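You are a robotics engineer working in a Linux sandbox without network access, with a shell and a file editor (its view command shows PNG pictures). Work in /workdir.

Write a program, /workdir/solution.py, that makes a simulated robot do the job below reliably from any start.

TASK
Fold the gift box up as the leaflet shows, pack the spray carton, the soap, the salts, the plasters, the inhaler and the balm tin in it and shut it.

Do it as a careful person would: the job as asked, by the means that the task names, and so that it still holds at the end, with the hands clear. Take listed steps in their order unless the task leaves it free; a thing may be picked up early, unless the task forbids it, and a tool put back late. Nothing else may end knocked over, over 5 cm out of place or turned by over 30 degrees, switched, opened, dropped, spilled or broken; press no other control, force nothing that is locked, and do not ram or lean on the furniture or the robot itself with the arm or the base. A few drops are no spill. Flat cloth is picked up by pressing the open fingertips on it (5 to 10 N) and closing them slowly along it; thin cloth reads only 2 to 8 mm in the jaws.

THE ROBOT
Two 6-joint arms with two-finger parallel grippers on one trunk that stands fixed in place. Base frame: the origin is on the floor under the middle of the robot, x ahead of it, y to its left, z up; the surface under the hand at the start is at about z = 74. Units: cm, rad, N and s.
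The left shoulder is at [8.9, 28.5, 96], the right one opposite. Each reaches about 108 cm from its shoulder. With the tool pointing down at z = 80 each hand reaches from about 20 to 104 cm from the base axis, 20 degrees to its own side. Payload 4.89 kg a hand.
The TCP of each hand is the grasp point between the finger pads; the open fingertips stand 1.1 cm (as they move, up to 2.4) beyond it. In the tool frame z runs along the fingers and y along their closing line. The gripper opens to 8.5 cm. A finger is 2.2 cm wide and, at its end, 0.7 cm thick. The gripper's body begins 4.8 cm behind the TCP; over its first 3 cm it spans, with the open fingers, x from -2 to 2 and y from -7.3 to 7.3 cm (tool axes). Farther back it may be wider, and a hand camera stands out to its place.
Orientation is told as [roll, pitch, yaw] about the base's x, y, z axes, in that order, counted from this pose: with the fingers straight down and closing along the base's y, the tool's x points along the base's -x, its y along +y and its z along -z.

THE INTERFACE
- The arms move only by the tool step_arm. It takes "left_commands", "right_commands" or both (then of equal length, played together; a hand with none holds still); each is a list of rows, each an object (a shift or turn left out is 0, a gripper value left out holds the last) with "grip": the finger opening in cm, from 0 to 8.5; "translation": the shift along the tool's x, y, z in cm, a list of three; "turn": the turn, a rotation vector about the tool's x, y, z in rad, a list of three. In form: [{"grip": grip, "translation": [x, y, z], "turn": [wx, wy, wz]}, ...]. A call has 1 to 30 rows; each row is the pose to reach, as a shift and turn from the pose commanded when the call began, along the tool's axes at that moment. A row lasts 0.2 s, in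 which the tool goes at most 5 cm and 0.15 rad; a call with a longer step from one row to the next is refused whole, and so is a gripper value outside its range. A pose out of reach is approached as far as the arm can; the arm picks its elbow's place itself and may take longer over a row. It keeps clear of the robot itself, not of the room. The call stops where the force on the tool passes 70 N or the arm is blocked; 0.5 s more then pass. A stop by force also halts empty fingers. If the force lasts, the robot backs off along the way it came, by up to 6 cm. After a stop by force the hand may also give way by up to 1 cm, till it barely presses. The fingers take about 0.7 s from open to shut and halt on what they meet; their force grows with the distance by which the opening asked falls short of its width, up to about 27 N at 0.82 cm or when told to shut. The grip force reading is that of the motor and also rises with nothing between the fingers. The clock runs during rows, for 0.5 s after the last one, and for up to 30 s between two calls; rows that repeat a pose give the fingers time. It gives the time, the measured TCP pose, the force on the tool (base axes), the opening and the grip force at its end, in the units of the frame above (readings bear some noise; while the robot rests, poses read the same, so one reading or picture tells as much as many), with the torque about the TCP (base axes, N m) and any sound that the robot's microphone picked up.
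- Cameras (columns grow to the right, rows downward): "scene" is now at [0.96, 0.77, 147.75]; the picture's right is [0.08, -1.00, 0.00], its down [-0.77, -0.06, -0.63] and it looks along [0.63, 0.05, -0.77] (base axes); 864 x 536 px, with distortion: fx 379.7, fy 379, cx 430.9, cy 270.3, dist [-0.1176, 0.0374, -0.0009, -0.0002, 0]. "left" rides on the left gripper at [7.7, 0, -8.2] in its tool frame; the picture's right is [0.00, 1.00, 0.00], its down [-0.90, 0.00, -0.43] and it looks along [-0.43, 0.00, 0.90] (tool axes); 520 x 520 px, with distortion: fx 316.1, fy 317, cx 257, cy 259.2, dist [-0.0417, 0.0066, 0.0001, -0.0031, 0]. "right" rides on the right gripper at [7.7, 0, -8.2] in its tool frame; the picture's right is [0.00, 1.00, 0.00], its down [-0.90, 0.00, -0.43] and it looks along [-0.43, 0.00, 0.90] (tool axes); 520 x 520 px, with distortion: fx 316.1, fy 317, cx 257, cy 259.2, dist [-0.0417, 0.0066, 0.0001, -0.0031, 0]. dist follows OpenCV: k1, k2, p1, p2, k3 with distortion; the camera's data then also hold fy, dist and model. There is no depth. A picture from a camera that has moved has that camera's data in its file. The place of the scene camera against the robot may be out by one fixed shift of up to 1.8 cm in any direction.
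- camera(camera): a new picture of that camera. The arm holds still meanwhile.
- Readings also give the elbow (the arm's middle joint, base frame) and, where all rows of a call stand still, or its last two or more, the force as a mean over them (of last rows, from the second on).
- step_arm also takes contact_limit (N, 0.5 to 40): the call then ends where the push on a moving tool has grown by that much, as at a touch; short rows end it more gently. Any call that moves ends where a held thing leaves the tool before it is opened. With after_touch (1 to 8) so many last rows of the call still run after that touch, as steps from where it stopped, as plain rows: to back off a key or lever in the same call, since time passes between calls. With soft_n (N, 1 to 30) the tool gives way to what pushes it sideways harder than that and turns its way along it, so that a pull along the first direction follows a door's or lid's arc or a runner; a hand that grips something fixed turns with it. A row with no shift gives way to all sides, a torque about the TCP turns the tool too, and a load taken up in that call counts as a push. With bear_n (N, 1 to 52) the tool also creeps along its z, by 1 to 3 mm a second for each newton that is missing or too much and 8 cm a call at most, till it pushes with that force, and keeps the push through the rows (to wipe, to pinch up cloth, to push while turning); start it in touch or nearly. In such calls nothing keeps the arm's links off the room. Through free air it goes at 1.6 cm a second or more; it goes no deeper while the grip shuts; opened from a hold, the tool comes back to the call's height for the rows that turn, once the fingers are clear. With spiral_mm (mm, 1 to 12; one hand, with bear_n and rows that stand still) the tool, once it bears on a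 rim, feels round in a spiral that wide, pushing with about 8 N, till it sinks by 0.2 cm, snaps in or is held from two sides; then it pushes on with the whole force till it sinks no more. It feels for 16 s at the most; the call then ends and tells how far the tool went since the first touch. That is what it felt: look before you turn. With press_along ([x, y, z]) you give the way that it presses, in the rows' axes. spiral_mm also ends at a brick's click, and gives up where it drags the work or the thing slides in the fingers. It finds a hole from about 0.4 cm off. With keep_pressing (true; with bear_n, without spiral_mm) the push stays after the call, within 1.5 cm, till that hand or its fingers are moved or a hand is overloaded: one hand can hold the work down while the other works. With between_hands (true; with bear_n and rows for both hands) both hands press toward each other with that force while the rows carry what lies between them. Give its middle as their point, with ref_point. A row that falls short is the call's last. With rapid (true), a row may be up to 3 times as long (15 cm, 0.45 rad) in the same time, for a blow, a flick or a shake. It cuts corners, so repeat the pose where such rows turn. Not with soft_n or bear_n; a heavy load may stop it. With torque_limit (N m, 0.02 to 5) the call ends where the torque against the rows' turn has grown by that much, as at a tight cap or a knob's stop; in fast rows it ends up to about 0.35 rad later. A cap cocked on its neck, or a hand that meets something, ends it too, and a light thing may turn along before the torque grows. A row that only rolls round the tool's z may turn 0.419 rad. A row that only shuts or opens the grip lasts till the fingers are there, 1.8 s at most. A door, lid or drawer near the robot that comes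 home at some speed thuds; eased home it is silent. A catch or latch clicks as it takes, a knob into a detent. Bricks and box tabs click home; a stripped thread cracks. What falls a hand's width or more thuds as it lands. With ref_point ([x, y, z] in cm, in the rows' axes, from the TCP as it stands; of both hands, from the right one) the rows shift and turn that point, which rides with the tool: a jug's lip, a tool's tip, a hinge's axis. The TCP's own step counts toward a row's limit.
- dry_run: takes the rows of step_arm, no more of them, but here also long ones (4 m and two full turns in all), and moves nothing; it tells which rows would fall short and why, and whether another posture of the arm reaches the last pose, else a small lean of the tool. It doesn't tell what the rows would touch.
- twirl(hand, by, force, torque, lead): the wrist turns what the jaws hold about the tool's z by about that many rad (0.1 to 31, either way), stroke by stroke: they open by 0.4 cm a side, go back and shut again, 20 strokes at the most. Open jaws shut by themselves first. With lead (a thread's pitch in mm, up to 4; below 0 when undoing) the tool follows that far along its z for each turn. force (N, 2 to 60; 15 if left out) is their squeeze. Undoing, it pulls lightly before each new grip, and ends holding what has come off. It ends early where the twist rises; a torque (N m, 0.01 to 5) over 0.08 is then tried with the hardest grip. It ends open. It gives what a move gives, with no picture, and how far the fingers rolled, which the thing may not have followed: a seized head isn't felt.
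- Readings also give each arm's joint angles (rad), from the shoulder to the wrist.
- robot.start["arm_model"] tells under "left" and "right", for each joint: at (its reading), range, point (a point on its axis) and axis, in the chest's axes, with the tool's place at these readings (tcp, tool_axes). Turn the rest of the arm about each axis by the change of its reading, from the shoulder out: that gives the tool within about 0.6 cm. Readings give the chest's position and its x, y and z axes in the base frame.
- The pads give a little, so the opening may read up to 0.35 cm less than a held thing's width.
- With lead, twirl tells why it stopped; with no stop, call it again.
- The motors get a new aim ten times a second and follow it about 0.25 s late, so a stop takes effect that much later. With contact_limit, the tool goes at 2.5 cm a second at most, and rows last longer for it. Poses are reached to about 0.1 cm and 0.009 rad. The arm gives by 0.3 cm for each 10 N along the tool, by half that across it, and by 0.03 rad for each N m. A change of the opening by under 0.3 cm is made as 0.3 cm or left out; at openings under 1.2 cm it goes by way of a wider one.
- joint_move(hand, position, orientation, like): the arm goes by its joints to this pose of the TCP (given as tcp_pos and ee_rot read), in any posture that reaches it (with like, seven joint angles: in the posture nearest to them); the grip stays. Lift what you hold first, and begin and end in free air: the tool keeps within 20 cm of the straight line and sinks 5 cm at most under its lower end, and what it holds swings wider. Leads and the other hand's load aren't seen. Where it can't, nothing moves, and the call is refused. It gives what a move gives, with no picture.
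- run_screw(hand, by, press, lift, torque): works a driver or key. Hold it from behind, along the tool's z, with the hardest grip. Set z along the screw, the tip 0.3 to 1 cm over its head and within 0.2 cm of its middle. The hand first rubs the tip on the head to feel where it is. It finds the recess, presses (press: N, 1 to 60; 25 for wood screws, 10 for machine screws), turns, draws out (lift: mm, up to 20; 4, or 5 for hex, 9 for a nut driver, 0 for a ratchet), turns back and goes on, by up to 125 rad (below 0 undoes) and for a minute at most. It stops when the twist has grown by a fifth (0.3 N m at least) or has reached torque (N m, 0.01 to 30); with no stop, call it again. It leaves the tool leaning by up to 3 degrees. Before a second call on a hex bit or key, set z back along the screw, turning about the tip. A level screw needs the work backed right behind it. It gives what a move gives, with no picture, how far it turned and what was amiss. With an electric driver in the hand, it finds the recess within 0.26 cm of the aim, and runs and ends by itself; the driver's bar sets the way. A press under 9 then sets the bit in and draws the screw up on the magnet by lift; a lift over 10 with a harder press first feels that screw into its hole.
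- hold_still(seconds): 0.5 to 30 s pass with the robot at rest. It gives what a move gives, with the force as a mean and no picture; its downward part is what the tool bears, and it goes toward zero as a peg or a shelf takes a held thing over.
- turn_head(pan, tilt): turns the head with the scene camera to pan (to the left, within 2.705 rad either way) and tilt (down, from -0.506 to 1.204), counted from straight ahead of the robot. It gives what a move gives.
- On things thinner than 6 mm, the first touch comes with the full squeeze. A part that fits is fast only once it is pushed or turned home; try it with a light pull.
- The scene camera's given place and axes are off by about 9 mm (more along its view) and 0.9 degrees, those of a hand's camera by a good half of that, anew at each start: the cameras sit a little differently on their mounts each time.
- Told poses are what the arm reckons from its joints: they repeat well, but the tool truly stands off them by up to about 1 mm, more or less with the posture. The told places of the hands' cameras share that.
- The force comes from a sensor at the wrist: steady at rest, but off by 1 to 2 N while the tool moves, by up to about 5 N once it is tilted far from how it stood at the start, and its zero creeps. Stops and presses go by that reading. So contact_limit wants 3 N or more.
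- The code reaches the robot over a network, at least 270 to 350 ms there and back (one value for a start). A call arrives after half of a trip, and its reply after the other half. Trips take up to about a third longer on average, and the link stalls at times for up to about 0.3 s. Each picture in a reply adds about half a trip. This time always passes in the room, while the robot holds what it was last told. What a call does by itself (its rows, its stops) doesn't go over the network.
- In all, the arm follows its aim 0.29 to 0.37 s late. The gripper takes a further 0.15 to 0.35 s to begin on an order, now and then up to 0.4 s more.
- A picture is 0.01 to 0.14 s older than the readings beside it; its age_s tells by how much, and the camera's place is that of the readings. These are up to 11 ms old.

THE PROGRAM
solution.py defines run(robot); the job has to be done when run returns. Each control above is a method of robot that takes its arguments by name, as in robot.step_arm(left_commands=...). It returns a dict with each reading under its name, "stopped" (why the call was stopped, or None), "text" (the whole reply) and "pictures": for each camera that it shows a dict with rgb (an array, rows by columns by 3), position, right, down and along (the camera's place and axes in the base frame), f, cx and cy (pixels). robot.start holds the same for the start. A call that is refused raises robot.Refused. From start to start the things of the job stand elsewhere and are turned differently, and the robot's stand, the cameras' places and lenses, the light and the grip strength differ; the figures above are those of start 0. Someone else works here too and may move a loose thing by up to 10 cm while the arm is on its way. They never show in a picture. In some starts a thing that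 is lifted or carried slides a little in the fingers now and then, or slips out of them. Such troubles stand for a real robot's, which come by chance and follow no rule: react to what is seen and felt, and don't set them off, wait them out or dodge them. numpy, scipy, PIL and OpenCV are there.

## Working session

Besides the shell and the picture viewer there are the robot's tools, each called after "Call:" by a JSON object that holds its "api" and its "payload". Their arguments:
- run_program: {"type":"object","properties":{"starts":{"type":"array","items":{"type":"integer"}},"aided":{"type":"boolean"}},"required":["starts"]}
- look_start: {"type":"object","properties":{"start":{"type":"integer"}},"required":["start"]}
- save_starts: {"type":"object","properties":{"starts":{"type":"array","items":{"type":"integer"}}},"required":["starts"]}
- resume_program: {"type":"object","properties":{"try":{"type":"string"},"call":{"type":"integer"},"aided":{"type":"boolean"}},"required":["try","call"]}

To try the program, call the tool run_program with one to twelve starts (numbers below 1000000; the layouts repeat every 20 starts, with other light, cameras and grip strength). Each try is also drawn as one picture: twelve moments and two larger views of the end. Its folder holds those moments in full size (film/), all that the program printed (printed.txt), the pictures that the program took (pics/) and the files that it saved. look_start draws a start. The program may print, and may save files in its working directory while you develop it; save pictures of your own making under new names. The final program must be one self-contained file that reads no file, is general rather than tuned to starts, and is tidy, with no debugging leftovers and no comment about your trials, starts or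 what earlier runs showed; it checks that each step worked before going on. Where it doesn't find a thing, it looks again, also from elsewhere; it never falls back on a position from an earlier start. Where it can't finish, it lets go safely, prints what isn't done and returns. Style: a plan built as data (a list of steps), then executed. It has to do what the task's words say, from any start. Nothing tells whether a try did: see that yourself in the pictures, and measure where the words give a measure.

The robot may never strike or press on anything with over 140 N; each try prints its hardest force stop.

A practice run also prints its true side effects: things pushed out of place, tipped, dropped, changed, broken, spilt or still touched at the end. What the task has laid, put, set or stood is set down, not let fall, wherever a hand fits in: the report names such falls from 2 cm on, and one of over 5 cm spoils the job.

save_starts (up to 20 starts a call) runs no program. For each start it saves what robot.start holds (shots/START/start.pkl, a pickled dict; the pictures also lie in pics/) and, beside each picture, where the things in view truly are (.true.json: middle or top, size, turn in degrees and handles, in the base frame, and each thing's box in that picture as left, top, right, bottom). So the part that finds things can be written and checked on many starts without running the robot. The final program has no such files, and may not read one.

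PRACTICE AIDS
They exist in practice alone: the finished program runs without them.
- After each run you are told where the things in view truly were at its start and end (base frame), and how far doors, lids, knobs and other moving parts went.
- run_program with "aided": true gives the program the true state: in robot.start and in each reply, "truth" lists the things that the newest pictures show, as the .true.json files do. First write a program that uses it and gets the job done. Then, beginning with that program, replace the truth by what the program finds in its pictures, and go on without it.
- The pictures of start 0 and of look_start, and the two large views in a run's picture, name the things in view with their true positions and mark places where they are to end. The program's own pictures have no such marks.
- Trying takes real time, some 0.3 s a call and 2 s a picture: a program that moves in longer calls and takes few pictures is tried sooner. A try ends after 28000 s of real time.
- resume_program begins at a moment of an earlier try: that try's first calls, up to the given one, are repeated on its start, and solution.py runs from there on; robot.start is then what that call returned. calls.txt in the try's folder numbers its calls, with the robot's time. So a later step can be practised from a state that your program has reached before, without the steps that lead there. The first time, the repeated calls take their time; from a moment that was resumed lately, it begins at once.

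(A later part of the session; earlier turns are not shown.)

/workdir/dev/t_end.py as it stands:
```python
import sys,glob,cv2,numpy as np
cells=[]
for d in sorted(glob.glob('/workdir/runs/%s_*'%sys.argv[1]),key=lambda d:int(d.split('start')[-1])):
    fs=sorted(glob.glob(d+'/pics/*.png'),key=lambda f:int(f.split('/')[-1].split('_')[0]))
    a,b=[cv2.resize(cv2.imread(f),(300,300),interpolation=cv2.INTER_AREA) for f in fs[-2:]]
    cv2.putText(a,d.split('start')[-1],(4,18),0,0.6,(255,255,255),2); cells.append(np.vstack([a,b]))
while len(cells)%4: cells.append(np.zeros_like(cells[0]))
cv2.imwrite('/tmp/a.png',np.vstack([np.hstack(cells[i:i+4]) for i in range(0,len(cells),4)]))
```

View /tmp/a.png

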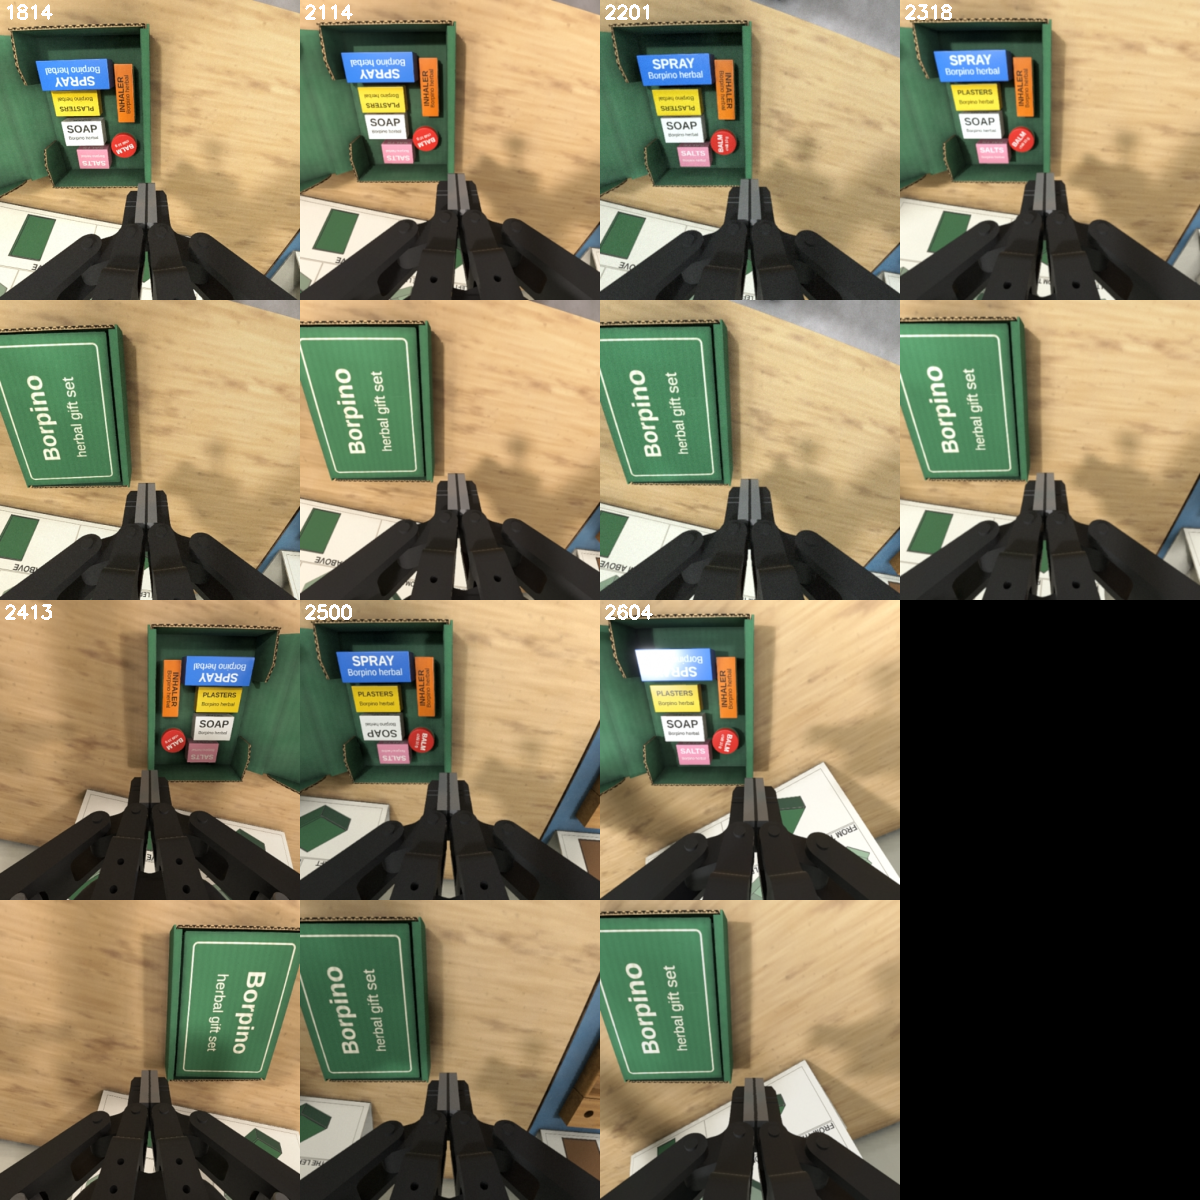

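Call:
{"api": "run_program", "payload": {"starts": [2702,2803,2905,3006,3107,3208,3309], "aided": false}}

```text
start 2702: the program ran to its end; ended at 1069 s after 428 calls; force stops 0; side effects: none; picture: runs/093_start2702/film.png
truly, at the start (base frame, cm): gift box middle [46.7, -12.5, 74.1], turned 8.0 degrees; spray carton middle [40.3, 25.5, 75.6], turned -11.0 degrees; gift box inside top [46.7, -12.4, 74.3], turned 8.0 degrees; soap middle [39.4, 40.3, 75.0], turned -84.0 degrees; salts middle [61.8, 2.2, 75.1], turned 83.0 degrees; plasters middle [42.9, -36.3, 74.8], turned 16.0 degrees; inhaler middle [60.0, -40.9, 75.1], turned 116.0 degrees; balm tin middle [58.0, 33.3, 74.9], turned -60.0 degrees; gift box right front ear middle [60.0, -20.6, 74.1], turned to -0.0 degrees (shut 90.0, open 0.0); gift box inner wall middle [48.7, -27.4, 74.1], turned to 0.0 degrees (shut 90.0, open 0.0); gift box wall top middle [48.4, -24.8, 74.1], turned to -0.0 degrees (shut 90.0, open 0.0); gift box front wall middle [48.0, -22.0, 74.1], turned to -0.0 degrees (shut 90.0, open 0.0); gift box right side middle [58.7, -10.9, 74.1], turned to 0.0 degrees (shut 90.0, open 0.0); purple sample bottle middle [51.6, -49.0, 77.5], turned -78.0 degrees; gift box left front ear middle [36.1, -23.8, 74.1], turned to -0.0 degrees (shut 90.0, open 0.0); box leaflet middle [75.8, -1.5, 87.3], turned -88.0 degrees
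truly, at the end (base frame, cm): gift box middle [47.3, -12.6, 74.1], turned 8.0 degrees; spray carton middle [42.0, -11.6, 75.9], turned 97.0 degrees; gift box inside top [47.3, -12.4, 74.3], turned 8.0 degrees; soap middle [49.5, -9.8, 75.3], turned 98.0 degrees; salts middle [53.5, -10.4, 75.4], turned 98.0 degrees; plasters middle [45.7, -10.2, 75.1], turned 97.0 degrees; inhaler middle [45.2, -16.8, 75.4], turned -172.0 degrees; balm tin middle [52.4, -15.2, 75.2], turned 37.0 degrees; yellow sample bottle middle [40.6, -50.0, 77.5], turned -105.0 degrees; purple sample bottle middle [51.6, -49.0, 77.5], turned -78.0 degrees; red sample bottle middle [45.6, -57.0, 77.5], turned -87.0 degrees; blue sample bottle middle [39.6, -64.0, 77.5], turned -69.0 degrees; green sample bottle middle [57.6, -58.0, 77.5], turned -96.0 degrees; gift box wall top middle [48.2, -19.4, 79.0], turned to 82.6 degrees (shut 90.0, open 0.0); gift box back wall middle [46.4, -5.4, 76.6], turned to 87.6 degrees (shut 90.0, open 0.0); gift box front wall middle [48.3, -19.7, 76.6], turned to 89.5 degrees (shut 90.0, open 0.0)
truly, parts that move: gift box right front ear turns from 90 (shut) to 0 (open) degrees: -0 at the start, -14.8 to 145 on the way, 89.6 at the end; gift box inner wall turns from 90 (shut) to 0 (open) degrees: 0 at the start, -0.2 to 110 on the way, 97.8 at the end; gift box wall top turns from 90 (shut) to 0 (open) degrees: -0 at the start, -0.5 to 97.9 on the way, 82.6 at the end; gift box front wall turns from 90 (shut) to 0 (open) degrees: -0 at the start, -0 to 90.9 on the way, 89.5 at the end; gift box right side turns from 90 (shut) to 0 (open) degrees: 0 at the start, 0 to 141.6 on the way, 88.8 at the end; gift box left front ear turns from 90 (shut) to 0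 (open) degrees: -0 at the start, -26.1 to 143.4 on the way, 89.6 at the end; gift box lid turns from 90 (shut) to 0 (open) degrees: 0 at the start, -0.2 to 95.2 on the way, 95.2 at the end; gift box lid flap turns from 90 (shut) to 0 (open) degrees: 0 at the start, 0 to 101 on the way, 82.9 at the end

start 2803: the program ran to its end; ended at 1079 s after 435 calls; force stops 0; side effects: none; picture: runs/093_start2803/film.png
truly, at the start (base frame, cm): gift box middle [51.9, -7.5, 74.1], turned 11.0 degrees; spray carton middle [49.6, 38.5, 75.6], turned 45.0 degrees; gift box inside top [51.9, -7.3, 74.3], turned 11.0 degrees; soap middle [61.7, 22.3, 75.0], turned -53.0 degrees; salts middle [58.3, -38.6, 75.1], turned 76.0 degrees; plasters middle [72.2, -27.5, 74.8], turned -103.0 degrees; inhaler middle [51.6, -34.2, 75.1], turned -84.0 degrees; balm tin middle [65.1, 14.6, 74.9], turned 8.0 degrees; purple sample bottle middle [56.6, -49.0, 77.5], turned -78.0 degrees; green sample bottle middle [62.6, -58.0, 77.5], turned -96.0 degrees; gift box right lid wing middle [59.0, 13.2, 74.1], turned to 0.0 degrees (shut 90.0, open 0.0); red sample bottle middle [50.6, -57.0, 77.5], turned -87.0 degrees; gift box lid flap middle [46.6, 19.2, 74.1], turned to 0.0 degrees (shut 90.0, open 0.0); gift box lid middle [48.3, 10.8, 74.1], turned to 0.0 degrees (shut 90.0, open 0.0); yellow sample bottle middle [45.6, -50.0, 77.5], turned -105.0 degrees; gift box right back ear middle [61.9, 4.2, 74.1], turned to 0.0 degrees (shut 90.0, open 0.0)
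truly, at the end (base frame, cm): gift box middle [52.7, -7.7, 74.1], turned 11.0 degrees; spray carton middle [47.3, -7.3, 75.9], turned 101.0 degrees; gift box inside top [52.7, -7.5, 74.3], turned 11.0 degrees; soap middle [54.8, -5.1, 75.3], turned 101.0 degrees; salts middle [58.8, -5.3, 75.4], turned 102.0 degrees; plasters middle [50.6, -5.5, 75.1], turned -79.0 degrees; inhaler middle [50.9, -12.3, 75.4], turned 11.0 degrees; balm tin middle [57.9, -10.1, 75.2], turned 110.0 degrees; yellow sample bottle middle [45.6, -50.0, 77.5], turned -105.0 degrees; purple sample bottle middle [56.6, -49.0, 77.5], turned -78.0 degrees; red sample bottle middle [50.6, -57.0, 77.5], turned -87.0 degrees; green sample bottle middle [62.6, -58.0, 77.5], turned -96.0 degrees; blue sample bottle middle [44.6, -64.0, 77.5], turned -69.0 degrees; gift box wall top middle [54.1, -14.4, 79.0], turned to 80.9 degrees (shut 90.0, open 0.0); gift box back wall middle [51.4, -0.5, 76.6], turned to 87.6 degrees (shut 90.0, open 0.0); gift box front wall middle [54.1, -14.7, 76.6], turned to 89.5 degrees (shut 90.0, open 0.0)
truly, parts that move: gift box right lid wing turns from 90 (shut) to 0 (open) degrees: 0 at the start, 0 to 170 on the way, 98.9 at the end; gift box lid flap turns from 90 (shut) to 0 (open) degrees: 0 at the start, 0 to 100.9 on the way, 84.4 at the end; gift box lid turns from 90 (shut) to 0 (open) degrees: 0 at the start, -0.2 to 95.2 on the way, 95.2 at the end; gift box right back ear turns from 90 (shut) to 0 (open) degrees: 0 at the start, -14.4 to 147.4 on the way, 86.9 at the end; gift box inner wall turns from 90 (shut) to 0 (open) degrees: 0 at the start, 0 to 109.6 on the way, 98.2 at the end; gift box front wall turns from 90 (shut) to 0 (open) degrees: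 -0 at the start, -0 to 91.8 on the way, 89.5 at the end; gift box wall top turns from 90 (shut) to 0 (open) degrees: -0 at the start, -0.3 to 98.4 on the way, 80.9 at the end; gift box right front ear turns from 90 (shut) to 0 (open) degrees: -0 at the start, -14.5 to 145.2 on the way, 89.6 at the end

start 2905: the program ran to its end; ended at 1076 s after 446 calls; force stops 0; side effects: none; picture: runs/093_start2905/film.png
truly, at the start (base frame, cm): gift box middle [64.8, -3.1, 74.1], turned 170.0 degrees; spray carton middle [57.2, 33.1, 75.6], turned 106.0 degrees; gift box inside top [64.8, -3.2, 74.3], turned 170.0 degrees; soap middle [56.9, 23.4, 75.0], turned -94.0 degrees; salts middle [44.5, -30.9, 75.1], turned 113.0 degrees; plasters middle [61.4, -39.5, 74.8], turned 21.0 degrees; inhaler middle [46.8, -39.6, 75.1], turned 39.0 degrees; balm tin middle [81.8, 23.7, 74.9], turned -6.0 degrees; gift box right front ear middle [54.6, 8.6, 74.1], turned to -0.0 degrees (shut 90.0, open 0.0); gift box inner wall middle [67.3, 11.7, 74.1], turned to -0.0 degrees (shut 90.0, open 0.0); gift box lid flap middle [60.2, -29.9, 74.1], turned to 0.0 degrees (shut 90.0, open 0.0); gift box wall top middle [66.9, 9.1, 74.1], turned to -0.0 degrees (shut 90.0, open 0.0); gift box front wall middle [66.4, 6.4, 74.1], turned to -0.0 degrees (shut 90.0, open 0.0); gift box right side middle [52.9, -1.0, 74.1], turned to 0.0 degrees (shut 90.0, open 0.0); gift box left lid wing middle [72.4, -23.6, 74.1], turned to 0.0 degrees (shut 90.0, open 0.0); purple sample bottle middle [61.6, -59.0, 77.5], turned -78.0 degrees
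truly, at the end (base frame, cm): gift box middle [62.1, -3.4, 74.1], turned 170.0 degrees; gift box inside top [62.1, -3.6, 74.3], turned 170.0 degrees; purple sample bottle middle [61.6, -59.0, 77.5], turned -78.0 degrees; yellow sample bottle middle [50.6, -60.0, 77.5], turned -105.0 degrees; wooden tray middle [60.0, 51.8, 75.5], turned -90.0 degrees; gift box right front ear middle [56.6, 4.5, 76.6], turned to 89.6 degrees (shut 90.0, open 0.0); gift box wall top middle [63.3, 3.4, 79.0], turned to 81.2 degrees (shut 90.0, open 0.0); gift box back wall middle [60.9, -10.5, 76.6], turned to 87.6 degrees (shut 90.0, open 0.0); gift box front wall middle [63.3, 3.7, 76.6], turned to 89.5 degrees (shut 90.0, open 0.0); gift box inner wall middle [63.2, 3.0, 76.7], turned to 98.0 degrees (shut 90.0, open 0.0); gift box lid flap middle [63.1, 2.6, 76.3], turned to 84.3 degrees (shut 90.0, open 0.0); red sample bottle middle [55.6, -67.0, 77.5], turned -87.0 degrees; gift box right side middle [52.6, -1.8, 76.6], turned to 89.7 degrees (shut 90.0, open 0.0); gift box lid middle [62.0, -4.1, 78.6], turned to 95.2 degrees (shut 90.0, open 0.0); green sample bottle middle [67.6, -68.0, 77.5], turned -96.0 degrees; gift box right lid wing middle [53.3, -2.4, 76.8], turned to 99.6 degrees (shut 90.0, open 0.0)
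truly, parts that move: gift box right front ear turns from 90 (shut) to 0 (open) degrees: -0 at the start, -23.1 to 145.7 on the way, 89.6 at the end; gift box inner wall turns from 90 (shut) to 0 (open) degrees: -0 at the start, -0.1 to 109.9 on the way, 98 at the end; gift box lid flap turns from 90 (shut) to 0 (open) degrees: 0 at the start, 0 to 99.4 on the way, 84.3 at the end; gift box wall top turns from 90 (shut) to 0 (open) degrees: -0 at the start, -0.4 to 97.9 on the way, 81.2 at the end; gift box front wall turns from 90 (shut) to 0 (open) degrees: -0 at the start, -0 to 90.7 on the way, 89.5 at the end; gift box right side turns from 90 (shut) to 0 (open) degrees: 0 at the start, 0 to 144.3 on the way, 89.7 at the end; gift box left lid wing turns from 90 (shut) to 0 (open) degrees: 0 at the start, 0 to 172 on the way, 100 at the end; gift box lid turns from 90 (shut) to 0 (open) degrees: -0 at the start, -0.2 to 95.2 on the way, 95.2 at the end
make room round the blank: the blank has not slid far enough

start 3006: the program ran to its end; ended at 1014 s after 419 calls; force stops 0; side effects: none; picture: runs/093_start3006/film.png
truly, at the start (base frame, cm): gift box middle [60.3, -9.1, 74.1], turned 151.0 degrees; spray carton middle [65.4, 33.2, 75.6], turned 174.0 degrees; gift box inside top [60.2, -9.2, 74.3], turned 151.0 degrees; soap middle [58.2, 14.8, 75.0], turned 168.0 degrees; salts middle [72.3, -42.3, 75.1], turned 21.0 degrees; plasters middle [77.2, -35.2, 74.8], turned 91.0 degrees; inhaler middle [57.8, -42.1, 75.1], turned 59.0 degrees; balm tin middle [50.6, 29.9, 74.9], turned 40.0 degrees; gift box left lid wing middle [60.8, -30.9, 74.1], turned to 0.0 degrees (shut 90.0, open 0.0); gift box left back ear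 middle [66.2, -23.2, 74.1], turned to 0.0 degrees (shut 90.0, open 0.0); gift box lid middle [51.3, -25.4, 74.1], turned to -0.0 degrees (shut 90.0, open 0.0); gift box inner wall middle [67.6, 4.1, 74.1], turned to -0.0 degrees (shut 90.0, open 0.0); gift box right front ear middle [54.5, 5.3, 74.1], turned to -0.0 degrees (shut 90.0, open 0.0); gift box back wall middle [55.7, -17.4, 74.1], turned to -0.0 degrees (shut 90.0, open 0.0); gift box wall top middle [66.3, 1.7, 74.1], turned to -0.0 degrees (shut 90.0, open 0.0); gift box left side middle [70.9, -14.9, 74.1], turned to 0.0 degrees (shut 90.0, open 0.0)
truly, at the end (base frame, cm): gift box middle [61.1, -9.0, 74.1], turned 152.0 degrees; gift box inside top [61.0, -9.1, 74.3], turned 152.0 degrees; yellow sample bottle middle [55.6, -55.0, 77.5], turned -105.0 degrees; purple sample bottle middle [66.6, -54.0, 77.5], turned -78.0 degrees; red sample bottle middle [60.6, -62.0, 77.5], turned -87.0 degrees; blue sample bottle middle [54.6, -69.0, 77.5], turned -69.0 degrees; green sample bottle middle [72.6, -63.0, 77.5], turned -96.0 degrees; gift box wall top middle [64.3, -2.9, 79.0], turned to 80.9 degrees (shut 90.0, open 0.0); gift box back wall middle [57.6, -15.4, 76.6], turned to 87.6 degrees (shut 90.0, open 0.0); gift box front wall middle [64.5, -2.6, 76.6], turned to 89.5 degrees (shut 90.0, open 0.0); gift box inner wall middle [64.1, -3.2, 76.7], turned to 98.2 degrees (shut 90.0, open 0.0); gift box right side middle [52.6, -4.4, 76.6], turned to 89.7 degrees (shut 90.0, open 0.0); gift box lid flap middle [63.9, -3.6, 76.3], turned to 84.3 degrees (shut 90.0, open 0.0); gift box right lid wing middle [53.0, -5.2, 76.8], turned to 99.5 degrees (shut 90.0, open 0.0); gift box left lid wing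 middle [68.7, -13.6, 76.8], turned to 99.7 degrees (shut 90.0, open 0.0); gift box lid middle [60.7, -9.6, 78.6], turned to 95.2 degrees (shut 90.0, open 0.0)
truly, parts that move: gift box left lid wing turns from 90 (shut) to 0 (open) degrees: 0 at the start, 0 to 172 on the way, 99.7 at the end; gift box left back ear turns from 90 (shut) to 0 (open) degrees: 0 at the start, -23.8 to 147.4 on the way, 89.7 at the end; gift box lid turns from 90 (shut) to 0 (open) degrees: -0 at the start, -0.2 to 95.2 on the way, 95.2 at the end; gift box inner wall turns from 90 (shut) to 0 (open) degrees: -0 at the start, -0.1 to 110.6 on the way, 98.2 at the end; gift box right front ear turns from 90 (shut) to 0 (open) degrees: -0 at the start, -20.3 to 143 on the way, 89.6 at the end; gift box back wall turns from 90 (shut) to 0 (open) degrees: -0 at the start, -0 to 87.6 on the way, 87.6 at the end; gift box wall top turns from 90 (shut) to 0 (open) degrees: -0 at the start, -0.3 to 97.7 on the way, 80.9 at the end; gift box left side turns from 90 (shut) to 0 (open) degrees: 0 at the start, 0 to 144.6 on the way, 88.8 at the end

start 3107: the program ran to its end; ended at 1039 s after 427 calls; force stops 0; side effects: none; picture: runs/093_start3107/film.png
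truly, at the start (base frame, cm): gift box middle [71.2, 5.7, 74.1], turned 156.0 degrees; spray carton middle [83.3, 33.4, 75.6], turned 7.0 degrees; gift box inside top [71.1, 5.6, 74.3], turned 156.0 degrees; soap middle [62.5, 38.1, 75.0], turned 31.0 degrees; salts middle [68.0, -30.3, 75.1], turned -134.0 degrees; plasters middle [82.1, -30.1, 74.8], turned 148.0 degrees; inhaler middle [59.3, -28.8, 75.1], turned 157.0 degrees; balm tin middle [71.1, 29.3, 74.9], turned -67.0 degrees; gift box lid flap middle [60.1, -19.2, 74.1], turned to 0.0 degrees (shut 90.0, open 0.0); gift box right lid wing middle [53.4, -7.1, 74.1], turned to 0.0 degrees (shut 90.0, open 0.0); gift box lid middle [63.6, -11.3, 74.1], turned to -0.0 degrees (shut 90.0, open 0.0); gift box right front ear middle [64.1, 19.5, 74.1], turned to -0.0 degrees (shut 90.0, open 0.0); gift box right back ear middle [56.3, 1.9, 74.1], turned to 0.0 degrees (shut 90.0, open 0.0); gift box back wall middle [67.3, -3.0, 74.1], turned to -0.0 degrees (shut 90.0, open 0.0); gift box inner wall middle [77.3, 19.4, 74.1], turned to -0.0 degrees (shut 90.0, open 0.0); gift box left lid wing middle [73.6, -16.1, 74.1], turned to 0.0 degrees (shut 90.0, open 0.0)
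truly, at the end (base frame, cm): gift box middle [70.7, 5.8, 74.1], turned 156.0 degrees; gift box inside top [70.7, 5.6, 74.3], turned 156.0 degrees; purple sample bottle middle [71.6, -49.0, 77.5], turned -78.0 degrees; yellow sample bottle middle [60.6, -50.0, 77.5], turned -105.0 degrees; wooden tray middle [70.0, 61.8, 75.5], turned -90.0 degrees; gift box wall top middle [73.5, 12.0, 79.0], turned to 81.2 degrees (shut 90.0, open 0.0); gift box back wall middle [67.8, -0.9, 76.6], turned to 87.6 degrees (shut 90.0, open 0.0); gift box front wall middle [73.6, 12.3, 76.6], turned to 89.5 degrees (shut 90.0, open 0.0); red sample bottle middle [65.6, -57.0, 77.5], turned -87.0 degrees; gift box inner wall middle [73.3, 11.7, 76.7], turned to 98.0 degrees (shut 90.0, open 0.0); gift box lid flap middle [73.2, 11.3, 76.3], turned to 84.3 degrees (shut 90.0, open 0.0); gift box right side middle [61.9, 9.6, 76.6], turned to 89.7 degrees (shut 90.0, open 0.0); gift box right lid wing middle [62.4, 8.9, 76.8], turned to 99.3 degrees (shut 90.0, open 0.0); green sample bottle middle [77.6, -58.0, 77.5], turned -96.0 degrees; gift box lid middle [70.5, 5.1, 78.6], turned to 95.2 degrees (shut 90.0, open 0.0); gift box left lid wing middle [78.7, 1.7, 76.8], turned to 100.3 degrees (shut 90.0, open 0.0)
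truly, parts that move: gift box lid flap turns from 90 (shut) to 0 (open) degrees: 0 at the start, 0 to 99.7 on the way, 84.3 at the end; gift box right lid wing turns from 90 (shut) to 0 (open) degrees: 0 at the start, 0 to 170.6 on the way, 99.3 at the end; gift box lid turns from 90 (shut) to 0 (open) degrees: -0 at the start, -0.2 to 95.2 on the way, 95.2 at the end; gift box right front ear turns from 90 (shut) to 0 (open) degrees: -0 at the start, -22.1 to 143.9 on the way, 89.6 at the end; gift box right back ear turns from 90 (shut) to 0 (open) degrees: 0 at the start, -22.1 to 143.8 on the way, 84.8 at the end; gift box back wall turns from 90 (shut) to 0 (open) degrees: -0 at the start, -0.1 to 88.5 on the way, 87.6 at the end; gift box inner wall turns from 90 (shut) to 0 (open) degrees: -0 at the start, -0.1 to 109.3 on the way, 98 at the end; gift box left lid wing turns from 90 (shut) to 0 (open) degrees: 0 at the start, 0 to 172 on the way, 100.3 at the end

start 3208: the program ran to its end; ended at 1046 s after 431 calls; force stops 0; side effects: none; picture: runs/093_start3208/film.png
truly, at the start (base frame, cm): gift box middle [57.0, 8.4, 74.1], turned 163.0 degrees; spray carton middle [60.6, 39.7, 75.6], turned 19.0 degrees; gift box inside top [57.0, 8.3, 74.3], turned 163.0 degrees; soap middle [48.0, 35.1, 75.0], turned -164.0 degrees; salts middle [60.9, -30.3, 75.1], turned 82.0 degrees; plasters middle [73.4, -22.0, 74.8], turned -114.0 degrees; inhaler middle [83.6, -34.1, 75.1], turned 72.0 degrees; balm tin middle [70.6, 30.1, 74.9], turned -65.0 degrees; gift box inner wall middle [61.3, 22.8, 74.1], turned to -0.0 degrees (shut 90.0, open 0.0); gift box wall top middle [60.6, 20.2, 74.1], turned to -0.0 degrees (shut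 90.0, open 0.0); gift box front wall middle [59.8, 17.6, 74.1], turned to -0.0 degrees (shut 90.0, open 0.0); gift box right front ear middle [48.3, 21.2, 74.1], turned to -0.0 degrees (shut 90.0, open 0.0); gift box left front ear middle [71.4, 14.3, 74.1], turned to -0.0 degrees (shut 90.0, open 0.0); gift box left lid wing middle [62.2, -12.8, 74.1], turned to 0.0 degrees (shut 90.0, open 0.0); gift box right side middle [45.5, 11.9, 74.1], turned to 0.0 degrees (shut 90.0, open 0.0); gift box lid flap middle [49.2, -17.6, 74.1], turned to 0.0 degrees (shut 90.0, open 0.0)
truly, at the end (base frame, cm): gift box middle [57.7, 8.6, 74.1], turned 164.0 degrees; gift box inside top [57.7, 8.5, 74.3], turned 164.0 degrees; wooden tray middle [60.0, 61.8, 75.5], turned -90.0 degrees; yellow sample bottle middle [50.6, -50.0, 77.5], turned -105.0 degrees; purple sample bottle middle [61.6, -49.0, 77.5], turned -78.0 degrees; gift box right front ear middle [53.2, 17.1, 76.6], turned to 89.6 degrees (shut 90.0, open 0.0); gift box wall top middle [59.7, 15.2, 79.0], turned to 82.2 degrees (shut 90.0, open 0.0); gift box back wall middle [55.7, 1.7, 76.6], turned to 87.6 degrees (shut 90.0, open 0.0); gift box front wall middle [59.8, 15.5, 76.6], turned to 89.5 degrees (shut 90.0, open 0.0); gift box inner wall middle [59.6, 14.8, 76.7], turned to 96.8 degrees (shut 90.0, open 0.0); gift box lid flap middle [59.4, 14.4, 76.3], turned to 84.4 degrees (shut 90.0, open 0.0); gift box right side middle [48.5, 11.4, 76.6], turned to 89.7 degrees (shut 90.0, open 0.0); red sample bottle middle [55.6, -57.0, 77.5], turned -87.0 degrees; gift box right lid wing middle [49.0, 10.7, 76.8], turned to 98.0 degrees (shut 90.0, open 0.0); gift box lid middle [57.5, 8.0, 78.6], turned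 to 95.2 degrees (shut 90.0, open 0.0); gift box left lid wing middle [66.2, 5.7, 76.8], turned to 99.1 degrees (shut 90.0, open 0.0)
truly, parts that move: gift box inner wall turns from 90 (shut) to 0 (open) degrees: -0 at the start, -0.2 to 110.2 on the way, 96.8 at the end; gift box wall top turns from 90 (shut) to 0 (open) degrees: -0 at the start, -0.5 to 97.6 on the way, 82.2 at the end; gift box front wall turns from 90 (shut) to 0 (open) degrees: -0 at the start, -0 to 90.9 on the way, 89.5 at the end; gift box right front ear turns from 90 (shut) to 0 (open) degrees: -0 at the start, -17.5 to 145.9 on the way, 89.6 at the end; gift box left front ear turns from 90 (shut) to 0 (open) degrees: -0 at the start, -22.8 to 145.5 on the way, 89.6 at the end; gift box left lid wing turns from 90 (shut) to 0 (open) degrees: 0 at the start, 0 to 170.9 on the way, 99.1 at the end; gift box right side turns from 90 (shut) to 0 (open) degrees: 0 at the start, 0 to 142.3 on the way, 89.7 at the end; gift box lid flap turns from 90 (shut) to 0 (open) degrees: 0 at the start, 0 to 99 on the way, 84.4 at the end
pack the salts: the fingers have not closed on the middle of the salts

start 3309: the program ran to its end; ended at 1188 s after 495 calls; force stops 0; side effects: none; picture: runs/093_start3309/film.png
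truly, at the start (base frame, cm): gift box middle [57.7, -1.6, 74.1], turned 171.0 degrees; spray carton middle [40.5, 9.9, 75.6], turned -101.0 degrees; gift box inside top [57.7, -1.7, 74.3], turned 171.0 degrees; soap middle [49.4, 23.4, 75.0], turned -1.0 degrees; salts middle [44.1, -37.8, 75.1], turned 98.0 degrees; plasters middle [52.6, -41.3, 74.8], turned -168.0 degrees; inhaler middle [68.9, -32.2, 75.1], turned -63.0 degrees; balm tin middle [62.9, 21.4, 74.9], turned 178.0 degrees; gift box lid flap middle [53.2, -28.4, 74.1], turned to 0.0 degrees (shut 90.0, open 0.0); gift box left lid wing middle [65.5, -22.0, 74.1], turned to 0.0 degrees (shut 90.0, open 0.0); gift box inner wall middle [60.1, 13.2, 74.1], turned to -0.0 degrees (shut 90.0, open 0.0); gift box wall top middle [59.7, 10.6, 74.1], turned to -0.0 degrees (shut 90.0, open 0.0); gift box right front ear middle [47.4, 10.0, 74.1], turned to -0.0 degrees (shut 90.0, open 0.0); gift box lid middle [54.7, -19.9, 74.1], turned to -0.0 degrees (shut 90.0, open 0.0); gift box front wall middle [59.3, 7.9, 74.1], turned to -0.0 degrees (shut 90.0, open 0.0); purple sample bottle middle [56.6, -54.0, 77.5], turned -78.0 degrees
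truly, at the end (base frame, cm): gift box middle [56.2, -1.8, 74.1], turned 171.0 degrees; gift box inside top [56.2, -1.9, 74.3], turned 171.0 degrees; purple sample bottle middle [56.6, -54.0, 77.5], turned -78.0 degrees; yellow sample bottle middle [45.6, -55.0, 77.5], turned -105.0 degrees; gift box right front ear middle [50.7, 6.1, 76.6], turned to 89.6 degrees (shut 90.0, open 0.0); red sample bottle middle [50.6, -62.0, 77.5], turned -87.0 degrees; gift box wall top middle [57.3, 5.0, 79.0], turned to 81.0 degrees (shut 90.0, open 0.0); gift box back wall middle [55.1, -8.9, 76.6], turned to 87.6 degrees (shut 90.0, open 0.0); wooden tray middle [55.0, 56.8, 75.5], turned -90.0 degrees; gift box front wall middle [57.4, 5.3, 76.6], turned to 89.5 degrees (shut 90.0, open 0.0); gift box inner wall middle [57.3, 4.6, 76.7], turned to 98.1 degrees (shut 90.0, open 0.0); gift box lid flap middle [57.2, 4.2, 76.3], turned to 84.5 degrees (shut 90.0, open 0.0); green sample bottle middle [62.6, -63.0, 77.5], turned -96.0 degrees; gift box right side middle [46.7, -0.2, 76.6], turned to 89.7 degrees (shut 90.0, open 0.0); gift box lid middle [56.1, -2.5, 78.6], turned to 95.2 degrees (shut 90.0, open 0.0); gift box right lid wing middle [47.4, -0.8, 76.8], turned to 99.1 degrees (shut 90.0, open 0.0)
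truly, parts that move: gift box lid flap turns from 90 (shut) to 0 (open) degrees: 0 at the start, 0 to 101.7 on the way, 84.5 at the end; gift box left lid wing turns from 90 (shut) to 0 (open) degrees: 0 at the start, 0 to 171.3 on the way, 99.5 at the end; gift box inner wall turns from 90 (shut) to 0 (open) degrees: -0 at the start, -0.1 to 109.6 on the way, 98.1 at the end; gift box wall top turns from 90 (shut) to 0 (open) degrees: -0 at the start, -0.4 to 98.3 on the way, 81 at the end; gift box right front ear turns from 90 (shut) to 0 (open) degrees: -0 at the start, -21.9 to 146.2 on the way, 89.6 at the end; gift box lid turns from 90 (shut) to 0 (open) degrees: -0 at the start, -0.2 to 95.2 on the way, 95.2 at the end; gift box front wall turns from 90 (shut) to 0 (open) degrees: -0 at the start, -0 to 90.7 on the way, 89.5 at the end; gift box left front ear turns from 90 (shut) to 0 (open) degrees: -0 at the start, -21.3 to 145.9 on the way, 89.6 at the end
pack the spray carton: it has slipped out of the fingers
pack the salts: the fingers have not closed on the middle of the salts
pack the plasters: it has slipped out of the fingers
```

```bash
cd /workdir/dev; python3 t_end.py 093
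```

```text
(no output)
```

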